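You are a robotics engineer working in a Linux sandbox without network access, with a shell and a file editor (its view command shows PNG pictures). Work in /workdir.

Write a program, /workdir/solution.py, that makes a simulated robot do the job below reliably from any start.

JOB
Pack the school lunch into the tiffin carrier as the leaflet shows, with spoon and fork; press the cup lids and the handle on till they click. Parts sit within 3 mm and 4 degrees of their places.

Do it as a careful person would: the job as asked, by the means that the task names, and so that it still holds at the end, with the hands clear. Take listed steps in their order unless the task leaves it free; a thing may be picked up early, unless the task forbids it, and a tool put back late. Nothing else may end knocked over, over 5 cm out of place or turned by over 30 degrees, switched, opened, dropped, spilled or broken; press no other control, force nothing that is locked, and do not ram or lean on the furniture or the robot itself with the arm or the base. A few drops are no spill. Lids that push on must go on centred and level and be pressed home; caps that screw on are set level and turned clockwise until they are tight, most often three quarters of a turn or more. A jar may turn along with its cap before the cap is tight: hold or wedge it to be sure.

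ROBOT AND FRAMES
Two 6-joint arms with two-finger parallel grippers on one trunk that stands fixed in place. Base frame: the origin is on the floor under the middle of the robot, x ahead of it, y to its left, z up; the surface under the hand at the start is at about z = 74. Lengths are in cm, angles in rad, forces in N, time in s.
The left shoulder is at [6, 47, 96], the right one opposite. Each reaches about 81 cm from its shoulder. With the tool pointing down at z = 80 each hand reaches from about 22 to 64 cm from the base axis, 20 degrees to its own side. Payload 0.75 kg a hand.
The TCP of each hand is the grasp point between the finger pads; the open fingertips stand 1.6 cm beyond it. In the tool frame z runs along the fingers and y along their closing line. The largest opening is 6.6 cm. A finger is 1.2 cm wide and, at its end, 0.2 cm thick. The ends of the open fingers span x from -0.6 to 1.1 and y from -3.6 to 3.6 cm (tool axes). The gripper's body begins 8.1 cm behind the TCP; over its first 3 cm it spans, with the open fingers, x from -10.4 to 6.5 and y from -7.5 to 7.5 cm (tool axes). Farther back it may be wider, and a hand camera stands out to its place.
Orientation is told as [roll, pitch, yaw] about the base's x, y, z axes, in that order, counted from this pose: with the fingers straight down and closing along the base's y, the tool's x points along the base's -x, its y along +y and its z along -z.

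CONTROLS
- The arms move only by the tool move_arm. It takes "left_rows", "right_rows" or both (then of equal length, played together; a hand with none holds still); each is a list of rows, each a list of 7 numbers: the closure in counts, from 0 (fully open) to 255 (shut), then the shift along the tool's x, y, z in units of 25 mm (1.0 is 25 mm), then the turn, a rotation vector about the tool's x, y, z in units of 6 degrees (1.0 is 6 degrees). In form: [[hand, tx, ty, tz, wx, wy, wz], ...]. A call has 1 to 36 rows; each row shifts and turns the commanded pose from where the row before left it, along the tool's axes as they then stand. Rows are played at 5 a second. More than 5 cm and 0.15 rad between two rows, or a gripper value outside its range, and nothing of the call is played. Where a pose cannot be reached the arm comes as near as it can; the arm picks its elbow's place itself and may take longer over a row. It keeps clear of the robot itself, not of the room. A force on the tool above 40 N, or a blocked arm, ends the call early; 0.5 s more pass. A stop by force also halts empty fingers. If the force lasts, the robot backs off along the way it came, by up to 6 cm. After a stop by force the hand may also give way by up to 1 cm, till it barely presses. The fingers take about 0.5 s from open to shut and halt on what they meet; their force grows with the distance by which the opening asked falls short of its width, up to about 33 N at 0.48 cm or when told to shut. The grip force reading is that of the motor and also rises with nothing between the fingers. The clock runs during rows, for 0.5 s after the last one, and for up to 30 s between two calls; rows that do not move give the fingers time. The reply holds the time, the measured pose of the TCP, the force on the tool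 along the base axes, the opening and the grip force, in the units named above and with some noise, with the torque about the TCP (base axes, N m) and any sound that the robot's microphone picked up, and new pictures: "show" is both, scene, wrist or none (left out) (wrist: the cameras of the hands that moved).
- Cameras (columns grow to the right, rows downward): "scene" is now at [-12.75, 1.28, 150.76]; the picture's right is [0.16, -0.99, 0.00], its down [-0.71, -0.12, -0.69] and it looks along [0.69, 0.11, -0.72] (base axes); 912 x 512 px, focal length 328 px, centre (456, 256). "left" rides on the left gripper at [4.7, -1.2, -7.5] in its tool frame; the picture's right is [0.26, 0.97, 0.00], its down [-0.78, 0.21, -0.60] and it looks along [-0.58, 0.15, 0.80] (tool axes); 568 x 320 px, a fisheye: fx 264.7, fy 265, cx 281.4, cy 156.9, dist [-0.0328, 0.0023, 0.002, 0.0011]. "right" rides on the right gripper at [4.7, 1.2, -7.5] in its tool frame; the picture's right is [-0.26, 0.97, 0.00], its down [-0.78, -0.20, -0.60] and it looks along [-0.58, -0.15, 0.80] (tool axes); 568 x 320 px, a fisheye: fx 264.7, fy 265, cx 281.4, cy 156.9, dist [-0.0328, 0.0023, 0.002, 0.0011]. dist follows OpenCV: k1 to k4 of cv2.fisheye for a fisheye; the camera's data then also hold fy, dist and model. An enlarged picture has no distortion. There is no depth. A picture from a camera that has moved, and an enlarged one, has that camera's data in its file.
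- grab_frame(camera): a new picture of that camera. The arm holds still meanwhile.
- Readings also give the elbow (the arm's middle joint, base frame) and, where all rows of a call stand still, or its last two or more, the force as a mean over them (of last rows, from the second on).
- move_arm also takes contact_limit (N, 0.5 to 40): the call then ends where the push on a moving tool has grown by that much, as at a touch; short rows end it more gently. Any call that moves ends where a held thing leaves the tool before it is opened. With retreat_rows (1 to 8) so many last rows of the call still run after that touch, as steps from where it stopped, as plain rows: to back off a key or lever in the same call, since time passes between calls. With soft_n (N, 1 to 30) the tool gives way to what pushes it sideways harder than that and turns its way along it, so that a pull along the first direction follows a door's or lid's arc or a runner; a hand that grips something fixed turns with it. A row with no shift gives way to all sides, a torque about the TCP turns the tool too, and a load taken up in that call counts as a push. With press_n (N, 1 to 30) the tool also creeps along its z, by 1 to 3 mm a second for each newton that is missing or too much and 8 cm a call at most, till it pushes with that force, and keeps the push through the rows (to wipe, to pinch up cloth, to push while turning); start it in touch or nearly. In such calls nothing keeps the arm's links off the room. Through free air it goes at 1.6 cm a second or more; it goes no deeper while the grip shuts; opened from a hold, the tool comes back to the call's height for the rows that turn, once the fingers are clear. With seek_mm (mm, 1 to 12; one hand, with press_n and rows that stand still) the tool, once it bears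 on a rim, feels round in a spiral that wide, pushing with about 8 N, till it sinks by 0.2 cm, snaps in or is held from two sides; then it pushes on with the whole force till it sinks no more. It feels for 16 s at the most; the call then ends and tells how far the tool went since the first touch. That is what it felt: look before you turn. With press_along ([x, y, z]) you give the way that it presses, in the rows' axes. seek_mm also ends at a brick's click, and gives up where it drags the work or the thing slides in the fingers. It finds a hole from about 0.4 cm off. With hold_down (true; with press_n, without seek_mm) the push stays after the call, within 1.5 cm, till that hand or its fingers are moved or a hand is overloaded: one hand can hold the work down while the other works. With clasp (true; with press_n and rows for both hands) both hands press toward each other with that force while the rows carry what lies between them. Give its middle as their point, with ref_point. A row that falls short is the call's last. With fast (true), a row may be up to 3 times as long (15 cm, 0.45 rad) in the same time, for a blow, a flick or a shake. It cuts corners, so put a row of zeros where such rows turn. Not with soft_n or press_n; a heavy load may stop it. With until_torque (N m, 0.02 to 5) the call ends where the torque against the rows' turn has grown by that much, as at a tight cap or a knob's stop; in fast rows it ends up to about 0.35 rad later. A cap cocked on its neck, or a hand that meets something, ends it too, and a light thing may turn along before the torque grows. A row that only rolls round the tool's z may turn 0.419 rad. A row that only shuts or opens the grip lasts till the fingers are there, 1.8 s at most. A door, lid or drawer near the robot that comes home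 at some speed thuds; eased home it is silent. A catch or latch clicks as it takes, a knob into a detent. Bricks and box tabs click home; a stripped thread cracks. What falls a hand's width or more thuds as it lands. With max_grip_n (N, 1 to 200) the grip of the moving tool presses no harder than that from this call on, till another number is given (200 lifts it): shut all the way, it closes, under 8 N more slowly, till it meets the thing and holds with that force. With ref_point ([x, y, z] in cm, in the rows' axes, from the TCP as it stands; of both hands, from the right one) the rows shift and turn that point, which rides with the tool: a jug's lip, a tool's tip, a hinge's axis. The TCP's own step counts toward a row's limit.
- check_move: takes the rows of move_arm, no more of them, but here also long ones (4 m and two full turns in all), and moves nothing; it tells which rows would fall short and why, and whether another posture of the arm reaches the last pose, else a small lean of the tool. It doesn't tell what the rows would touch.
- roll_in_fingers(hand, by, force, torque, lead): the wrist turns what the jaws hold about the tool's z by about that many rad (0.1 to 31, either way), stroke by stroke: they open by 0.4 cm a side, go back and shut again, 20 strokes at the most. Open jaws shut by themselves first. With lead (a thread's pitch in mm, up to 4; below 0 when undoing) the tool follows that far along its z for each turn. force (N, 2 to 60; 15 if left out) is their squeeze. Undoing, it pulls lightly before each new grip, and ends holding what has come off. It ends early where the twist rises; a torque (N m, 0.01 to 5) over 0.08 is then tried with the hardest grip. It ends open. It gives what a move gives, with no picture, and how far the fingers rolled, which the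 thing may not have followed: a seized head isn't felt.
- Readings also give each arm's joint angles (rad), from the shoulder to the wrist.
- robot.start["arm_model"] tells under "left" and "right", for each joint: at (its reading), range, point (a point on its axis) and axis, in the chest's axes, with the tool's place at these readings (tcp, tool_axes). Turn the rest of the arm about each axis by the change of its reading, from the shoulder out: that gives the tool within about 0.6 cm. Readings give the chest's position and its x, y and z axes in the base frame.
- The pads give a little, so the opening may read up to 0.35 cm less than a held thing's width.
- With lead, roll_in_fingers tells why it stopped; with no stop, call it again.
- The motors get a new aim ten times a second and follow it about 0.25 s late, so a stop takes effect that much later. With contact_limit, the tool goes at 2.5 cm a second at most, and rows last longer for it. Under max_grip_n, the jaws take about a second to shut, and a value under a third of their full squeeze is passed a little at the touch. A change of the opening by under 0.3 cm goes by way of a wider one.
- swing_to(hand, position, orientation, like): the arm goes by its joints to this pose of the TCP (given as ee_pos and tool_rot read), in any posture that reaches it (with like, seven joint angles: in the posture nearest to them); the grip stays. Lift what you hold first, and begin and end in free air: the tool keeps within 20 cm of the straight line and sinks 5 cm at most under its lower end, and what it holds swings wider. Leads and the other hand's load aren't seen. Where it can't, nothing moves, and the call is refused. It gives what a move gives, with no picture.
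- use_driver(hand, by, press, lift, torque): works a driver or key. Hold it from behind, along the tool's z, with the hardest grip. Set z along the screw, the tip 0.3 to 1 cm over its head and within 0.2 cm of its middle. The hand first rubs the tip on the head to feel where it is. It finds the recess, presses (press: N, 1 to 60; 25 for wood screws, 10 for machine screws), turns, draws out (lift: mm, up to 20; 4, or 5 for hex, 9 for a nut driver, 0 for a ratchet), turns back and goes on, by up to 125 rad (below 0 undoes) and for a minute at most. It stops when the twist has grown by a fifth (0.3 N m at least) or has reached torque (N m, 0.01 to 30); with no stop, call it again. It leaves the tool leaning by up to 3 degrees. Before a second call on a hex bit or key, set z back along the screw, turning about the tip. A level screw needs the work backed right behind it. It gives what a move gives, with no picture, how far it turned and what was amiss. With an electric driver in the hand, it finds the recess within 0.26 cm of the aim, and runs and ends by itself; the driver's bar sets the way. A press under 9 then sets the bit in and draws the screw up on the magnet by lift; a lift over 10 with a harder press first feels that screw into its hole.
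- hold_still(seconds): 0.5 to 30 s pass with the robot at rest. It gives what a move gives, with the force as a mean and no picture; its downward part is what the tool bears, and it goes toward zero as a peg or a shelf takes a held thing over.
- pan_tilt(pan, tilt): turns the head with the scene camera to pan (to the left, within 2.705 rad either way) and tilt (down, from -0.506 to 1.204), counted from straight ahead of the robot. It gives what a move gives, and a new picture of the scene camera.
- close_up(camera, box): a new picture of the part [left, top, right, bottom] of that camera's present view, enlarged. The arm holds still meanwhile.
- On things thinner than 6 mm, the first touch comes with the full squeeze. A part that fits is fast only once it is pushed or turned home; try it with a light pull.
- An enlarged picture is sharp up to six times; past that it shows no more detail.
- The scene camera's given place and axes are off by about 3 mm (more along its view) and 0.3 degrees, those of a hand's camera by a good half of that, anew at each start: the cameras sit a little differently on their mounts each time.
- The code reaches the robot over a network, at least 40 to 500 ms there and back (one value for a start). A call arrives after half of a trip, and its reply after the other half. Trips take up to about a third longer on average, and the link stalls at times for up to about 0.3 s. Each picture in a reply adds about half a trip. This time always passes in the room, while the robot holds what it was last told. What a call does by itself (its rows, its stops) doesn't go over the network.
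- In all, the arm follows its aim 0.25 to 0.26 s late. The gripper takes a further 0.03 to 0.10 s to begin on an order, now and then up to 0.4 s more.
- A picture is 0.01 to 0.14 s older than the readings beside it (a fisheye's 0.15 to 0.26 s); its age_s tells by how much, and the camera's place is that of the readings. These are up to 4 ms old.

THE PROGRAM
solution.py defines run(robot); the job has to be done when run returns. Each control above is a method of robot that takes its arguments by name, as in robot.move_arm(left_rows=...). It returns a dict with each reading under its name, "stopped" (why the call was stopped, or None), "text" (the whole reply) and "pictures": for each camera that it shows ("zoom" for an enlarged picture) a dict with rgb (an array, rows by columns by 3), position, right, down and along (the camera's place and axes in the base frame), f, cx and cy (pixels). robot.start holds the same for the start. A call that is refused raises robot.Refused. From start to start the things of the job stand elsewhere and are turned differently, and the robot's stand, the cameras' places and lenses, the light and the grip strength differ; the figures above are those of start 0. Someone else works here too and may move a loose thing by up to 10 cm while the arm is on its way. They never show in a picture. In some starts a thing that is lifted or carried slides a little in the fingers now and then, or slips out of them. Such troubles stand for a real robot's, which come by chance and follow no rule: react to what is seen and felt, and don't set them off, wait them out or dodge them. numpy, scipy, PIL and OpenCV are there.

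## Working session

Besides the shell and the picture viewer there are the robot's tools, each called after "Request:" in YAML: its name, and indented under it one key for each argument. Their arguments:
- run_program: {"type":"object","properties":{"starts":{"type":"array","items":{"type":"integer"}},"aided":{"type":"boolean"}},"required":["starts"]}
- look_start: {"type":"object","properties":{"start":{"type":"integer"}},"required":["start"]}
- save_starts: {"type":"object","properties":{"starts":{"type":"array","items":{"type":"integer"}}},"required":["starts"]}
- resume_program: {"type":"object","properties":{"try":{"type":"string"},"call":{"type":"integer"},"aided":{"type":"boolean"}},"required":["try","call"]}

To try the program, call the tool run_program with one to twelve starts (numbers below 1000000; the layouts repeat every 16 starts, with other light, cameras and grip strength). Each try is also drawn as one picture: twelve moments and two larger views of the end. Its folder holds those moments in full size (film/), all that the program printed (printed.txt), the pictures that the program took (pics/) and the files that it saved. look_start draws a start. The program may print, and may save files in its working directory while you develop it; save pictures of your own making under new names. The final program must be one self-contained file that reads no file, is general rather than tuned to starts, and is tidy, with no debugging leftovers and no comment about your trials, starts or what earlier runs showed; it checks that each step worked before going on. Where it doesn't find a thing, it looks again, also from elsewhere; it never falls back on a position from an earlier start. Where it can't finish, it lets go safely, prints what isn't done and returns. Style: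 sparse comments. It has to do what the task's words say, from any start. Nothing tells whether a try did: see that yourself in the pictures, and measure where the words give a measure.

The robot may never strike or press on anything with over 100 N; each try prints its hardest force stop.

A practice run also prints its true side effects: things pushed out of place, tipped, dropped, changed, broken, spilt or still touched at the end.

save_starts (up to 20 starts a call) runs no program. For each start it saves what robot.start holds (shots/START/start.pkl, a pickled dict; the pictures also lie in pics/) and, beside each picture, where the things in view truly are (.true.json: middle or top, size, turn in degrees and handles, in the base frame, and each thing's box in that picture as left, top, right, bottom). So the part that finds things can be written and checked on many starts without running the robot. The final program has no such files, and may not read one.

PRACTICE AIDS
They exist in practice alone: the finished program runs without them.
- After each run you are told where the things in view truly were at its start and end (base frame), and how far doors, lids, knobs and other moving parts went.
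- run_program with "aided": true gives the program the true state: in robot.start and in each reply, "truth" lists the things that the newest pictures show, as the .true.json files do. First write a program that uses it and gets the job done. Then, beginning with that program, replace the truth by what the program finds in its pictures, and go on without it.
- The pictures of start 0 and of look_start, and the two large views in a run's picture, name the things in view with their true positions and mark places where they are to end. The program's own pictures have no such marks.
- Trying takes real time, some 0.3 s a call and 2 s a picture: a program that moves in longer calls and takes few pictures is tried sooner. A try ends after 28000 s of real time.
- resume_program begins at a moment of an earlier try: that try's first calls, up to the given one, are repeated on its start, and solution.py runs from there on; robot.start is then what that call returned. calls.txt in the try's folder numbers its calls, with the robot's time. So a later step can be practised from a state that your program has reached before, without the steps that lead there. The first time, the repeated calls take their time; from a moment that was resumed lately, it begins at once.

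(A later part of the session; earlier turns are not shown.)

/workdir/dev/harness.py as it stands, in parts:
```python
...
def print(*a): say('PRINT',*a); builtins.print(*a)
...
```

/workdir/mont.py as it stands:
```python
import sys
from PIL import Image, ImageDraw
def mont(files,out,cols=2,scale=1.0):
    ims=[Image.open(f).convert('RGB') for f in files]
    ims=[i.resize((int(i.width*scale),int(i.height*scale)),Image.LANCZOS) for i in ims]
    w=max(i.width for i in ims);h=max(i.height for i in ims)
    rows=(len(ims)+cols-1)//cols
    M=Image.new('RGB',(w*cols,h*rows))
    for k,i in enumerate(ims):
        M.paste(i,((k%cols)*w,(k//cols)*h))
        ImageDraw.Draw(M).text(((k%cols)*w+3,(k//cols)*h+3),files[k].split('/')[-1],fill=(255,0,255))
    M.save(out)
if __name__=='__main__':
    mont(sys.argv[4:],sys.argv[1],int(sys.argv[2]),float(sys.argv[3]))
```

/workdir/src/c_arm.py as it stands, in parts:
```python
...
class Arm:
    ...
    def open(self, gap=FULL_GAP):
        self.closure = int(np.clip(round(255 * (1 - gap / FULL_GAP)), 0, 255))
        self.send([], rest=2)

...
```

```bash
cd /workdir; cat src/d_vision.py src/e_find.py
```

```text
# ---------------------------------------------------------------- vision

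TABLE_COLOUR = np.array([165, 152, 128]) / 255
BEARINGS = 8


class Camera:
    """A camera with the shift and turn by which its given place is off."""

    likely = 0

    def __init__(self, spread, gain=None):
        self.spread, self.gain = np.array(spread), gain
        self.errors = np.zeros(6)

    def camera(self, given, errors):
        return given @ twist(errors)


def straightened(picture, f=280.0, size=(840, 480)):
    """A fisheye picture as a pinhole camera would take it."""
    lens = np.array([[picture["f"], 0, picture["cx"]], [0, picture["fy"], picture["cy"]], [0, 0, 1]])
    pinhole = np.array([[f, 0, size[0] / 2], [0, f, size[1] / 2], [0, 0, 1]])
    x, y = cv2.fisheye.initUndistortRectifyMap(lens, np.array(picture["dist"], float), np.eye(3), pinhole, size, cv2.CV_32F)
    rgb = cv2.remap(picture["rgb"], x, y, cv2.INTER_CUBIC, borderMode=cv2.BORDER_REPLICATE)
    filled = (y > 2) & (y < len(picture["rgb"]) - 3)
    return {**picture, "rgb": rgb, "filled": filled, "f": f, "cx": size[0] / 2 + 0.5, "cy": size[1] / 2 + 0.5}


class View:
    """A picture, the camera that took it, and the solids, placed from that camera, that may hide things in it."""

    def __init__(self, picture, owner, state, blockers=()):
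        self.owner, self.state, self.blockers = owner, state, list(blockers)
        self.f, self.centre = picture["f"], np.array([picture["cx"], picture["cy"]]) - 0.5
        self.size = np.array(picture["rgb"].shape[1::-1])
        self.filled = np.pad(picture.get("filled", np.ones(self.size[::-1], bool))[4:-4, 4:-4], 4)
        self.update()
        rgb = picture["rgb"].astype(np.float32) / 255
        if owner.gain is None:
            owner.gain = (TABLE_COLOUR / self.table_colour(rgb)).astype(np.float32)
        rgb = cv2.GaussianBlur(rgb * owner.gain, (0, 0), 0.7)
        self.hsv = cv2.cvtColor(rgb, cv2.COLOR_RGB2HSV)
        self.lab = cv2.cvtColor(np.clip(rgb * 0.85, 0, 1), cv2.COLOR_RGB2Lab)

    def update(self):
        self.pose = self.owner.camera(self.state, self.owner.errors)
        self.eye = self.pose[:3, 3]

    def table_colour(self, rgb):
        grid = np.stack(np.meshgrid(np.arange(30, 66.0), np.arange(-15, 58.0), TABLE), -1).reshape(-1, 3)
        grid = grid[self.sees(grid)]
        return np.median(self.pick(rgb, self.project(grid)), axis=0)

    def depth(self, points):
        return (points - self.eye) @ self.pose[:3, 2]

    def project(self, points):
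        local = (points - self.eye) @ self.pose[:3, :3]
        return self.centre + self.f * local[..., :2] / np.maximum(local[..., 2:], 0.1)

    def onto(self, pixels, z):
        rays = np.column_stack([(np.atleast_2d(pixels) - self.centre) / self.f, np.ones(len(np.atleast_2d(pixels)))])
        rays = rays @ self.pose[:3, :3].T
        return self.eye + rays * ((z - self.eye[2]) / np.minimum(rays[:, 2:], -1e-3))

    def pick(self, image, pixels):
        at = np.clip(np.rint(pixels).astype(int), 0, self.size - 1)
        return image[at[..., 1], at[..., 0]]

    def sees(self, points, things=(), own=None):
        seen = (self.depth(points) > 2) & self.pick(self.filled, self.project(points))
        solids = [(solid, self.pose @ pose, 0.1) for solid, pose in self.blockers]
        for thing in things:
            rays, to = unit(points - self.eye), thing.middle() - self.eye
            if (np.linalg.norm(np.cross(rays, to), axis=1) < np.hypot(thing.shape.radius, thing.shape.height / 2)).any():
                solids.append((thing.shape.solid, thing.pose, -0.04 if thing is own or thing.packed else 0.05))
        for solid, pose, grown in solids:
            if seen.any():
                back = inv(pose)
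                seen[seen] = ~solid.hides(apply(back, points[seen]), apply(back, self.eye), grown)
        return seen

    def outline(self, thing, things=()):
        """The edges of a thing that should show: point, direction, outward side and tone, in its own frame."""
        shape = thing.shape
        rays = unit(shape.skins[:, :3] - apply(inv(thing.pose), self.eye))
        rim = np.abs((rays * shape.skins[:, 3:6]).sum(1)) < 0.04
        skin = shape.skins[rim]
        marks = np.vstack([shape.edges, np.hstack([skin[:, :3], unit(np.cross(skin[:, 3:6], rays[rim])), skin[:, 3:]])])
        return marks[self.sees(apply(thing.pose, marks[:, :3]), {thing, *things}, thing)]

    def normals(self, pose, marks):
        points = apply(pose, marks[:, :3])
        pixels = self.project(points)
        along = unit(self.project(points + 0.01 * marks[:, 3:6] @ pose[:3, :3].T) - pixels)
        across = along[:, ::-1] * [1, -1]
        out = self.project(points + 0.01 * marks[:, 6:9] @ pose[:3, :3].T) - pixels
        return points, pixels, across * np.where((across * out).sum(1, keepdims=True) < 0, -1, 1)

    def peaks(self, pixels, across, tones, reach):
        """Edges that cross the normal through each pixel: their offsets and strengths (0 to 1)."""
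        offsets = np.arange(-reach - 1.5, reach + 1.6, 0.5)
        track = pixels[:, None] + across[:, None] * offsets[:, None]
        aside = across[:, None, ::-1] * [1, -1]
        rows = [cv2.remap(self.lab, (track + k * aside).astype(np.float32), None, cv2.INTER_LINEAR,
                          borderMode=cv2.BORDER_REPLICATE) for k in (-1.5, 0, 1.5)]
        mean = sum(rows) / 3
        slope = (mean[:, :-4] - mean[:, 4:]) / 2
        power = np.where(tones.any(1)[:, None], (slope * tones[:, None]).sum(2), np.linalg.norm(slope, axis=2))
        a, b, c = power[:, :-2], power[:, 1:-1], power[:, 2:]
        skew = np.linalg.norm(rows[0] - rows[2], axis=2)[:, 3:-3] / 3
        clear = np.maximum(b - skew - 0.3, 0) * (b > a) * (b >= c)
        return offsets[3:-3] + np.clip(0.25 * (a - c) / np.minimum(a - 2 * b + c, -1e-6), -0.5, 0.5), clear / (clear + 1.5)

    @functools.lru_cache(16)
    def edge_maps(self, slack):
        """For each bearing of an edge's normal, how much more edge there is near a pixel than round about (per cent)."""
        dx, dy = (cv2.Sobel(self.lab, cv2.CV_32F, i, 1 - i) / 8 for i in (1, 0))
        xx, xy, yy = (cv2.GaussianBlur((a * b).sum(2), (0, 0), 1.2) for a, b in ((dx, dx), (dx, dy), (dy, dy)))
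        maps = []
        for angle in np.arange(BEARINGS, dtype=np.float32) * np.float32(np.pi / BEARINGS):
            across = np.cos(angle) ** 2 * xx + np.sin(2 * angle) * xy + np.sin(angle) ** 2 * yy
            clear = np.maximum(np.sqrt(np.abs(across)) - 1.6 * np.sqrt(np.abs(xx + yy - across)) - 0.1, 0)
            near = cv2.dilate(clear / (clear + 1), cv2.getStructuringElement(cv2.MORPH_ELLIPSE, (slack | 1,) * 2))
            near = cv2.GaussianBlur(near, (0, 0), slack / 2)
            maps.append(np.rint(100 * (near - 0.6 * cv2.blur(near, (6 * slack + 9,) * 2)) * self.filled).astype(np.int8))
        return np.dstack(maps)

    def match(self, pixels, across, slack):
        """The mean edge value for each set of pixels."""
        bearing = np.rint(np.arctan2(across[:, 1], across[:, 0]) / np.pi * BEARINGS).astype(int) % BEARINGS
        x, y = np.moveaxis(np.clip(np.rint(pixels).astype(int), 0, self.size - 1), -1, 0)
        return self.edge_maps(int(np.clip(round(slack), 1, 12)))[y, x, bearing].mean(-1) / 100

    def colour(self, name):
        hue, strength, value = self.hsv.transpose(2, 0, 1)
        low, high, pale, deep, dim, bright = COLOURS[name]
        return ((hue - low) % 360 <= high - low) & (strength >= pale) & (strength <= deep) & (value >= dim) & (value <= bright)


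# Ranges of hue, saturation and value, with the table's colour made the same in all pictures.
COLOURS = {"fritter": (5, 33, 0.52, 1, 0.15, 0.9), "yolk": (38, 62, 0.45, 1, 0.6, 9), "sauce": (340, 371, 0.4, 1, 0.25, 9),
           "teal": (150, 205, 0.25, 1, 0.15, 9), "black": (0, 360, 0, 0.45, 0, 0.36), "wood": (15, 37, 0.36, 0.75, 0.25, 9),
           "stew": (38, 75, 0.12, 0.45, 0.9, 9), "noodle": (25, 60, 0.5, 1, 0.2, 9), "white": (0, 360, 0, 0.16, 0.68, 9),
           "steel": (0, 360, 0, 0.155, 0.3, 9), "bright": (0, 360, 0, 1, 0.72, 9), "table": (27, 51, 0.16, 0.36, 0.25, 0.9)}


class Loose:
    """Things that move as one in a fit, by a shift and turn about `pivot` that lies within about `spread` of `likely`."""

    def __init__(self, things, spread, pivot=None, riders=(), likely=0):
        self.things, self.spread, self.likely = things, np.maximum(spread, 1e-5), likely
        self.pivot = things[0].pose if pivot is None else pivot
        self.homes = {thing: thing.pose for thing in (*things, *riders)}
        self.errors = np.zeros(6)
        self.support, self.count, self.doubt = 0.0, 0, self.spread

    def update(self):
        moved = self.pivot @ twist(self.errors) @ inv(self.pivot)
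        for thing, home in self.homes.items():
            thing.pose = moved @ home

    def undo(self):
        self.errors = np.zeros(6)
        self.update()

    def shows(self):
        """Whether enough of it was in view to judge by."""
        return self.count >= (120 if self.things[0].kind == "frame" else 25)


def adjust(views, groups, others=(), cameras=(), reach=0.3):
    """Moves the groups, and the cameras named, till the things' edges lie on those in the pictures."""
    unknowns = [*groups, *cameras]
    ends = np.cumsum([0] + [len(unknown.spread) for unknown in unknowns])
    slots = {unknown: slice(a, b) for unknown, a, b in zip(unknowns, ends, ends[1:])}
    spread = np.concatenate([unknown.spread for unknown in unknowns])
    everything = {*others, *(thing for group in groups for thing in group.things)}
    widths = [*np.geomspace(max(reach, 0.05), 0.04, 3 + int(reach * 12)), 0.03, 0.03]
    for round_, width in enumerate(widths):
        if round_ in (0, len(widths) - 3):
            sights = [(view, group, thing, view.outline(thing, everything))
                      for view in views for group in groups for thing in group.things]
        levers = {view: camera_levers(view) for view in views if view.owner in cameras}
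        normal = np.diag(spread ** -2.0)
        pull = np.concatenate([unknown.likely - unknown.errors for unknown in unknowns]) / spread ** 2
        tally = {group: np.zeros(2) for group in groups}
        for view, group, thing, marks in sights:
            if len(marks) < 4:
                continue
            points, pixels, across = view.normals(thing.pose, marks)
            depth = np.maximum(view.depth(points), 1)
            scale = view.f / depth
            blur = np.clip(width * scale, 0.8, 14)
            offsets, strength = view.peaks(pixels, across, marks[:, 9:], np.ceil(2.5 * blur.max()))
            weights = strength * np.exp(-0.5 * (offsets / blur[:, None]) ** 2)
            total = weights.sum(1)
            target = (weights * offsets).sum(1) / (total + 1e-9)
            trust = total / (total + 0.25) / (0.3 + (0.025 * scale) ** 2 + 0.1 * blur ** 2) / 3
            tally[group] += (((strength > 0.2) & (np.abs(offsets) < np.maximum(1.1, 0.06 * scale)[:, None])).any(1).sum(), len(marks))
            slope = np.column_stack([across * scale[:, None], -((pixels - view.centre) * across).sum(1) / depth])
            slope = slope @ view.pose[:3, :3].T
            rows = np.zeros((len(marks), len(spread)))
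            about = group.pivot @ shift(*group.errors[:3])
            rows[:, slots[group]] = np.hstack([slope @ about[:3, :3], np.cross(points - about[:3, 3], slope) @ about[:3, :3]])
            if view in levers:
                rows[:, slots[view.owner]] = -np.hstack([slope, np.cross(points - view.eye, slope)]) @ levers[view]
            normal += rows.T @ (rows * trust[:, None])
            pull += rows.T @ (target * trust)
        step = np.linalg.solve(normal, pull)
        for unknown in unknowns:
            unknown.errors = unknown.errors + step[slots[unknown]]
        for item in [*groups, *views]:
            item.update()
    doubt = np.sqrt(np.diag(np.linalg.inv(normal)))
    for group in groups:
        group.count, group.doubt = tally[group][1], doubt[slots[group]]
        group.support = tally[group][0] / max(group.count, 1)


def camera_levers(view):
    """How each unknown of a camera shifts and turns it."""
    errors = view.owner.errors
    nudged = [view.owner.camera(view.state, errors + 1e-4 * unit_step) for unit_step in np.eye(len(errors))]
    turns = [T[:3, :3] @ view.pose[:3, :3].T for T in nudged]
    return np.array([[*(T[:3, 3] - view.eye), R[2, 1], R[0, 2], R[1, 0]] for T, R in zip(nudged, turns)]).T / 1e-4


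def scan(views, thing, reach, step, yaws=(0,), others=()):
    """Slides and turns a thing to where its edges fit the pictures best; gives how well they do."""
    steps = np.arange(-round(reach / step), round(reach / step) + 1) * step
    moves = np.stack(np.meshgrid(steps, steps, 0), -1).reshape(-1, 3)
    home, best, middle = thing.pose, (-1, thing.pose), shift(*thing.middle())
    for yaw in yaws:
        thing.pose = middle @ turn(2, yaw) @ inv(middle) @ home
        scores, count = np.zeros(len(moves)), 0
        for view in views:
            marks = view.outline(thing, others)
            if len(marks) >= 10:
                points, _, across = view.normals(thing.pose, marks[::len(marks) // 110 + 1])
                slack = 1.2 * step * view.f / view.depth(home[:3, 3])
                scores += view.match(view.project(points + moves[:, None]), across, slack) * len(marks)
                count += len(marks)
        if count and scores.max() / (count + 10) > best[0]:
            best = scores.max() / (count + 10), shift(*moves[scores.argmax()]) @ thing.pose
    thing.pose = best[1]
    return best[0]


def aim_roughly(view, things, reach):
    """Points of the things, and where the picture shows them if its camera is turned by up to `reach`."""
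    marks = [view.normals(thing.pose, view.outline(thing, things)) for thing in things]
    points, across = (np.vstack([mark[i] for mark in marks]) for i in (0, 2))
    points, across = points[::len(points) // 300 + 1], across[::len(points) // 300 + 1]
    local, best = apply(inv(view.pose), points), np.zeros(3)
    for span in (reach, reach / 5):
        steps = np.linspace(-span, span, 21)
        turns = best + np.stack(np.meshgrid(steps, steps, steps[2::4] * 0.8), -1).reshape(-1, 3)
        rays = local @ Rotation.from_rotvec(turns).as_matrix()
        pixels = view.centre + view.f * rays[..., :2] / rays[..., 2:]
        scores = view.match(pixels, across, max(3, span * view.f / 6))
        best = turns[scores.argmax()]
    return points[::10], pixels[scores.argmax()][::10]


def calibrate_roughly(arm, views, things):
    for reach in (0.16, 0.06):
        matches = [aim_roughly(view, things, reach) for view in views]

        def misfit(errors):
            arm.errors = errors * arm.spread
            misses = []
            for view, (points, pixels) in zip(views, matches):
                view.update()
                miss = (view.project(points) - pixels).ravel() / 4
                misses.append(miss / (1 + np.mean(miss ** 2)) ** 0.4)
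            return np.concatenate([errors, *misses])
        misfit(least_squares(misfit, arm.errors / arm.spread, max_nfev=30).x)


# ---------------------------------------------------------------- finding the things

AREA = 22.0, 76.0, -26.0, 70.0
COUNTS = {"frame": 1, "noodle tin": 1, "divided tin": 1, "plain tin": 1, "lid": 1, "stand": 1, "handle": 1, "egg": 2,
          "fritter": 4, "sauce cup": 1, "stew cup": 1, "cup lid": 2, "tray": 1}
FOOD = "egg", "fritter"
CUTLERY = "spoon", "fork"
# How things lie that have fallen over.
LIES = {"handle": shift(0, 2.4, 1.34) @ turn(0, 1.705), "spoon": shift(-6.5, 0, 0.125) @ turn(1, 1.56),
        "fork": shift(-6.5, 0, 0.125) @ turn(1, np.pi / 2)}
# A patch of colour on a thing: its name, height and half sizes.
PATCHES = {"fritter": ("fritter", 1.45, 1.4, 1.4), "egg": ("yolk", 1.9, 1.1, 1.1), "sauce cup": ("sauce", 2.8, 1.7, 1.7),
           "stew cup": ("stew", 2.8, 1.7, 1.7), "cup lid": ("teal", 1.2, 2.1, 2.1), "closed cup": ("teal", 3.7, 2.1, 2.1),
           "noodle tin": ("noodle", 4.5, 3.5, 3.5), "handle": ("black", 4.0, 3.2, 0.6),
           "stand": ("wood", 3.0, 2.0, 5.0), "tray": ("steel", 0.3, 10.0, 6.3)}


def resting(thing, slide=0.3, bed=None):
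    """A thing that stands on a bed, given by its likely height and the doubt about that; food may also lean."""
    height, lean = thing.pose[2, 3] - TABLE, 0.04 * (thing.kind == "egg")
    bed, rise = bed or ((height, 0.01) if thing.lies() else (height, 0.25) if height > 1.2
                        else (0.15, 0.25) if thing.kind in FOOD else (0, 0.03))
    likely = np.r_[0, 0, bed - height, np.cross(thing.pose[:3, 2], UP) * (lean_of(thing.pose) < 0.5)]
    spread = [slide, slide, rise, lean, lean, 0.3 * slide * bool(thing.shape.turns)]
    return Loose([thing], spread, shift(*thing.pose[:3, 3]), likely=likely)


def slotted(piece, slot):
    """A spoon or fork that stands in a slot, which sets its turn."""
    off = inv(piece.pose) @ slot
    off = off @ turn(2, piece.shape.askew(yaw_of(off)) - yaw_of(off))
    return Loose([piece], [0.15, 0.15, 0.05, 0.03, 0.05, 0.005], likely=untwist(off))


def seated(thing, entry):
    """A part that has been let go in its place."""
    rise, lean = (0.25, 0.04) if entry.guide else (0.06, 0.03 * (thing.kind == "egg"))
    return Loose([thing], [0.3, 0.3, rise, lean, lean, 0.1 * bool(thing.shape.turns)])


def colour_seeds(view, kind):
    name, z, length, width = PATCHES[kind]
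    step = 0.2 if length < 4 else 0.4
    grid = np.stack(np.meshgrid(np.arange(*AREA[:2], step), np.arange(*AREA[2:], step), TABLE + z), -1)[:, :, 0]
    mask, table = (np.float32(view.pick(view.colour(colour) & view.filled, view.project(grid))) for colour in (name, "table"))
    mask, norm, count = (mask - table, np.inf, 1) if kind == "tray" else (mask, 2, COUNTS[kind] + 7)
    n = int((max(length, width) + 3) / step)
    x, y = np.meshgrid(*[np.arange(-n, n + 1) * step] * 2)
    yaws, fits = np.arange(0, np.pi, 0.2) if length != width else [0], []
    for yaw in yaws:
        u, v = x * np.cos(yaw) + y * np.sin(yaw), y * np.cos(yaw) - x * np.sin(yaw)
        inner, near, far = (np.linalg.norm([u / (length + k), v / (width + k)], norm, axis=0) < 1 for k in (0, 1, 2.5))
        fits.append(cv2.filter2D(mask, -1, inner / inner.sum() - (far & ~near) / (far & ~near).sum()))
    on_table = np.minimum(cv2.GaussianBlur(table, (0, 0), (3 + width) / step) / 0.35, 1)
    best = cv2.GaussianBlur(np.max(fits, axis=0), (0, 0), 1.5) * on_table
    best[grid[..., 0] > AREA[1] - 2 * max(0, width - 2.5)] = 0
    top = (best == cv2.dilate(best, np.ones((int(3 / step) | 1,) * 2))) & (best > 0.2)
    seeds = sorted(zip(-best[top], map(tuple, grid[top]), np.argmax(fits, axis=0)[top]))[:count]
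    return [flat(*point[:2], yaw=yaws[i]) for _, point, i in seeds]


def ring_seeds(view, kind):
    found = []
    for x, y in itertools.product(np.arange(AREA[0] + 7, AREA[1], 7.0), np.arange(AREA[2] + 5, AREA[3], 7.0)):
        thing = Thing("plain tin" if "tin" in kind else "lid", flat(x, y))
        found.append((scan([view], thing, 3.6, 0.4), thing.pose))
    return [pose for score, pose in sorted(found, key=lambda item: -item[0])[:9] if score > 0]


def colour_share(views, name, points, others=(), unseen=0.5):
    hits = np.concatenate([view.pick(view.colour(name), view.project(points[view.sees(points, others)])) for view in views])
    return hits.mean() if len(hits) > 4 else unseen


def patch_share(views, kind, pose, others):
    name, z, length, width = PATCHES[kind]
    return colour_share(views, name, apply(pose, np.vstack([ring(length * k, z, 16, width * k) for k in (0.45, 0.9)])), others)


def edge_share(views, thing, others, chosen):
    hits = [np.zeros(0)]
    for view in views:
        marks = view.outline(thing, others)
        marks = marks[chosen(marks)]
        if len(marks):
            offsets, strength = view.peaks(*view.normals(thing.pose, marks)[1:], marks[:, 9:], 3)
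            hits.append(((strength > 0.3) & (np.abs(offsets) < 1.5)).any(1))
    return np.concatenate(hits).sum() / (sum(map(len, hits)) + 1)


def likeness(views, group, others=()):
    """How well a fitted thing's edges and colours agree with the pictures, from 0 to 1."""
    thing = group.things[0]
    others = [other for other in others if other is not thing]
    score = 0.5 + group.support / 2 if thing.kind == "tray" else group.support * min(1, group.count / 25)
    length, width = thing.shape.corners.max(0)[:2] + 1
    around = apply(thing.pose, ring(length, 0, 40, width) * (1.15 if thing.kind == "tray" else 1))
    if thing.lies():
        around = thing.middle() * [1, 1, 0] + ring(9, TABLE, 40)
        score *= min(1, 0.3 + colour_share(views, "table", around, [thing, *others]) / 0.6)
    if thing.kind in CUTLERY:
        score *= min(1, edge_share(views, thing, others, lambda marks: marks[:, 2] > 9) / 0.6)
        score *= 1 - 0.6 * thing.lies() * colour_share(views, "table", apply(thing.pose, segment(UP, UP * 10.5, 0.3)), others)
    elif thing.kind not in FOOD and thing.pose[2, 3] < TABLE + 0.3:
        score *= min(1, 0.3 + colour_share(views, "table", around, [thing, *others]) / 0.6)
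    if thing.kind in PATCHES:
        score *= min(1, patch_share(views, thing.kind, thing.pose, others) / (0.35 if thing.kind in ("stew cup", "tray") else 0.6))
    elif "tin" in thing.kind:
        score *= 1 - patch_share(views, "noodle tin", thing.pose, others)
    if thing.kind == "egg":
        score *= min(1, 0.3 + colour_share(views, "white", apply(thing.pose, ring(2.1, 1.9, 24, 1.7)), others) / 0.5)
    if thing.kind == "stew cup":
        wall = apply(thing.pose, np.vstack([ring(2.3, z, 24) for z in (1.0, 1.7, 2.4)]))
        score *= 1 - 0.7 * colour_share(views, "bright", wall, [thing, *others], 0)
    if thing.kind == "divided tin":
        score *= min(1, edge_share(views, thing, others, lambda marks: np.isclose(marks[:, 2], DIVIDER)) / 0.6)
    return score


def still_there(views, group, others):
    """Whether a known thing's edges show where it is expected, or else its edges and colours together."""
    return group.support > (0.3 if group.things[0].kind in ("stand", "tray") else 0.55) or likeness(views, group, others) > 0.33


def overlap(a, b):
    if "tray" in (a.kind, b.kind) and a.kind != b.kind or apart(a.pose, b.pose) > a.shape.radius + b.shape.radius:
        return False
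    if a.pose[2, 3] > TABLE + 2 and (b.shape.radius > 5 or abs(a.pose[2, 3] - b.pose[2, 3]) > 1):
        return False
    return any((one.shape.hull.distance(apply(inv(one.pose), other.dots())) < -0.35).mean() > 0.04
               for one, other in ((a, b), (b, a))) or apart(a.pose, b.pose) < 1.5


def in_line(views, a, b):
    """Whether two things of one kind show at the same spot in all pictures."""
    return a.kind == b.kind and all(np.linalg.norm(np.cross(unit(a.middle() - view.eye), b.middle() - view.eye)) < 1.2 for view in views)


def find(views, kind, known, wall, count=1, least=0.42, seeds=None):
    """The best matches for a kind of thing that take no known thing's place."""
    shape, found = SHAPES[kind], []
    turn_step = min(0.3, 0.5 / shape.radius)
    yaws = np.arange(0, 2 * np.pi / shape.turns, turn_step) if shape.turns else np.zeros(1)
    if kind in ("tray", "stand", "handle"):
        yaws = np.arange(-0.35, 0.36, turn_step)
    for view in views:
        for seed in (colour_seeds if kind in PATCHES else ring_seeds)(view, kind) if seeds is None else seeds:
            taken = (np.linalg.norm((seed - other.pose)[:3, 3]) < 1.5 and "tray" not in (kind, other.kind) for other in known)
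            if seed[1, 3] > wall or any(taken):
                continue
            thing = Thing(kind, seed)
            scan([view], thing, {"tray": 1.2, "stand": 2.4, "handle": 1.6, "noodle tin": 2.4}.get(kind, 0.8), 0.4, yaws)
            scan([view], thing, 0.45, 0.15, np.linspace(-0.6, 0.6, 5) * turn_step if shape.turns else (0,), known)
            group = resting(thing)
            adjust(views, [group], known, reach=0.15)
            thing.score = likeness(views, group, known) * (thing.dots()[:, 1].max() < wall + 2)
            found.append(thing)
    chosen = []
    for thing in sorted(found, key=lambda thing: -thing.score):
        if thing.score > least and not any(overlap(thing, other) or in_line(views, thing, other) for other in [*known, *chosen]):
            chosen.append(thing)
    return chosen[:count]


def find_lying(views, lost, known, beds):
    """The matches for a thing that has fallen over near where it was lost; `beds` tells what a pose would be raised by."""
    seeds, matches = [], []
    for x, y in lost.middle()[:2] + list(itertools.product(np.arange(-16, 17, 8.0), repeat=2)):
        if AREA[0] < x < AREA[1]:
            thing = Thing(lost.kind, flat(x, y) @ LIES[lost.kind])
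            seeds.append((scan(views, thing, 4, 0.4, np.arange(0, 2 * np.pi, 0.14)), thing))
    for (_, seed), turned in itertools.product(sorted(seeds, key=first)[-6:], (0, np.pi)):
        thing = Thing(lost.kind, beds(seed.middle()) @ seed.pose)
        scan(views, thing, 1.2, 0.15, turned + np.linspace(-0.1, 0.1, 7), known)
        group = resting(thing)
        adjust(views, [group], known, reach=0.15)
        thing.score = likeness(views, group, known)
        matches += [thing] * bool(thing.score > 0.55 and group.count > 75 and not any(overlap(thing, other) for other in known))
    return matches


def find_stack(views, frame, riders):
    """The matches for a frame with things in it: where it was, and where its edges fit best round about."""
    stack, matches = Thing("frame", frame.pose), []
    stack.shape = copy.copy(frame.shape)
    for part in riders:
        if part.shape.radius > 5:
            stack.shape.take_in(part.shape, inv(frame.pose) @ part.pose)
    for reach, step, yaws in ((1.2, 0.2, np.arange(-0.3, 0.31, 0.04)), (11, 0.4, np.arange(-0.8, 0.81, 0.05))):
        match = copy.copy(stack)
        scan(views, match, reach, step, yaws)
        group = resting(match)
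        adjust(views, [group])
        match.score = group.support
        matches += [match] * bool(group.count > 250 and group.support > 0.58)
    return matches


def left_edge(view):
    """The y at which the table's colour ends on the left."""
    x, y = np.meshgrid(np.arange(30, 80.0), np.arange(50, 85, 0.2), indexing="ij")
    yellow = view.pick(view.lab, view.project(np.dstack([x, y, np.full_like(x, TABLE)])))[..., 2]
    step = cv2.filter2D(yellow, -1, np.repeat([[0.2, -0.2]], 5, axis=1), borderType=cv2.BORDER_REPLICATE)
    return y[0, np.clip(step, 0, 5).mean(0).argmax()]


def clutter(view, things, wall):
    """Dots on all that may stand on the table besides the known things: what hides it, as high as that reaches."""
    free = np.uint8(view.colour("table"))
    for thing in things:
        for piece in [thing.shape.corners] if thing.kind != "frame" else thing.shape.pieces + [ring(6, 0)]:
            outline = cv2.convexHull(np.int32(view.project(apply(thing.pose, piece)) + 0.5))
            cv2.fillConvexPoly(free, outline, 1)
            cv2.polylines(free, [outline], True, 1, int(view.f / 45))
    free = cv2.morphologyEx(cv2.medianBlur(free, 3), cv2.MORPH_CLOSE, np.ones((3, 3)))
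    grid = np.stack(np.meshgrid(np.arange(28, 88.0, 1.5), np.arange(-42, wall - 2, 1.5), np.arange(0.2, 33, 1.5) + TABLE), -1)
    taken = np.cumprod(view.pick(free, view.project(grid)) == 0, axis=2) > 0
    return grid[taken & ~binary_erosion(taken, border_value=1)]
```

```bash
cd /workdir; python3 mont.py pics/a.png 2 1 runs/027_start40/f0653.jpg runs/027_start40/f0718.jpg runs/027_start40/f0765.jpg runs/027_start40/f0730.jpg; python3 -c "
from PIL import Image; print(Image.open('pics/a.png').size, Image.open('runs/027_start40/f0653.jpg').size)"
```

```text
(2090, 1024) (1034, 512)
```

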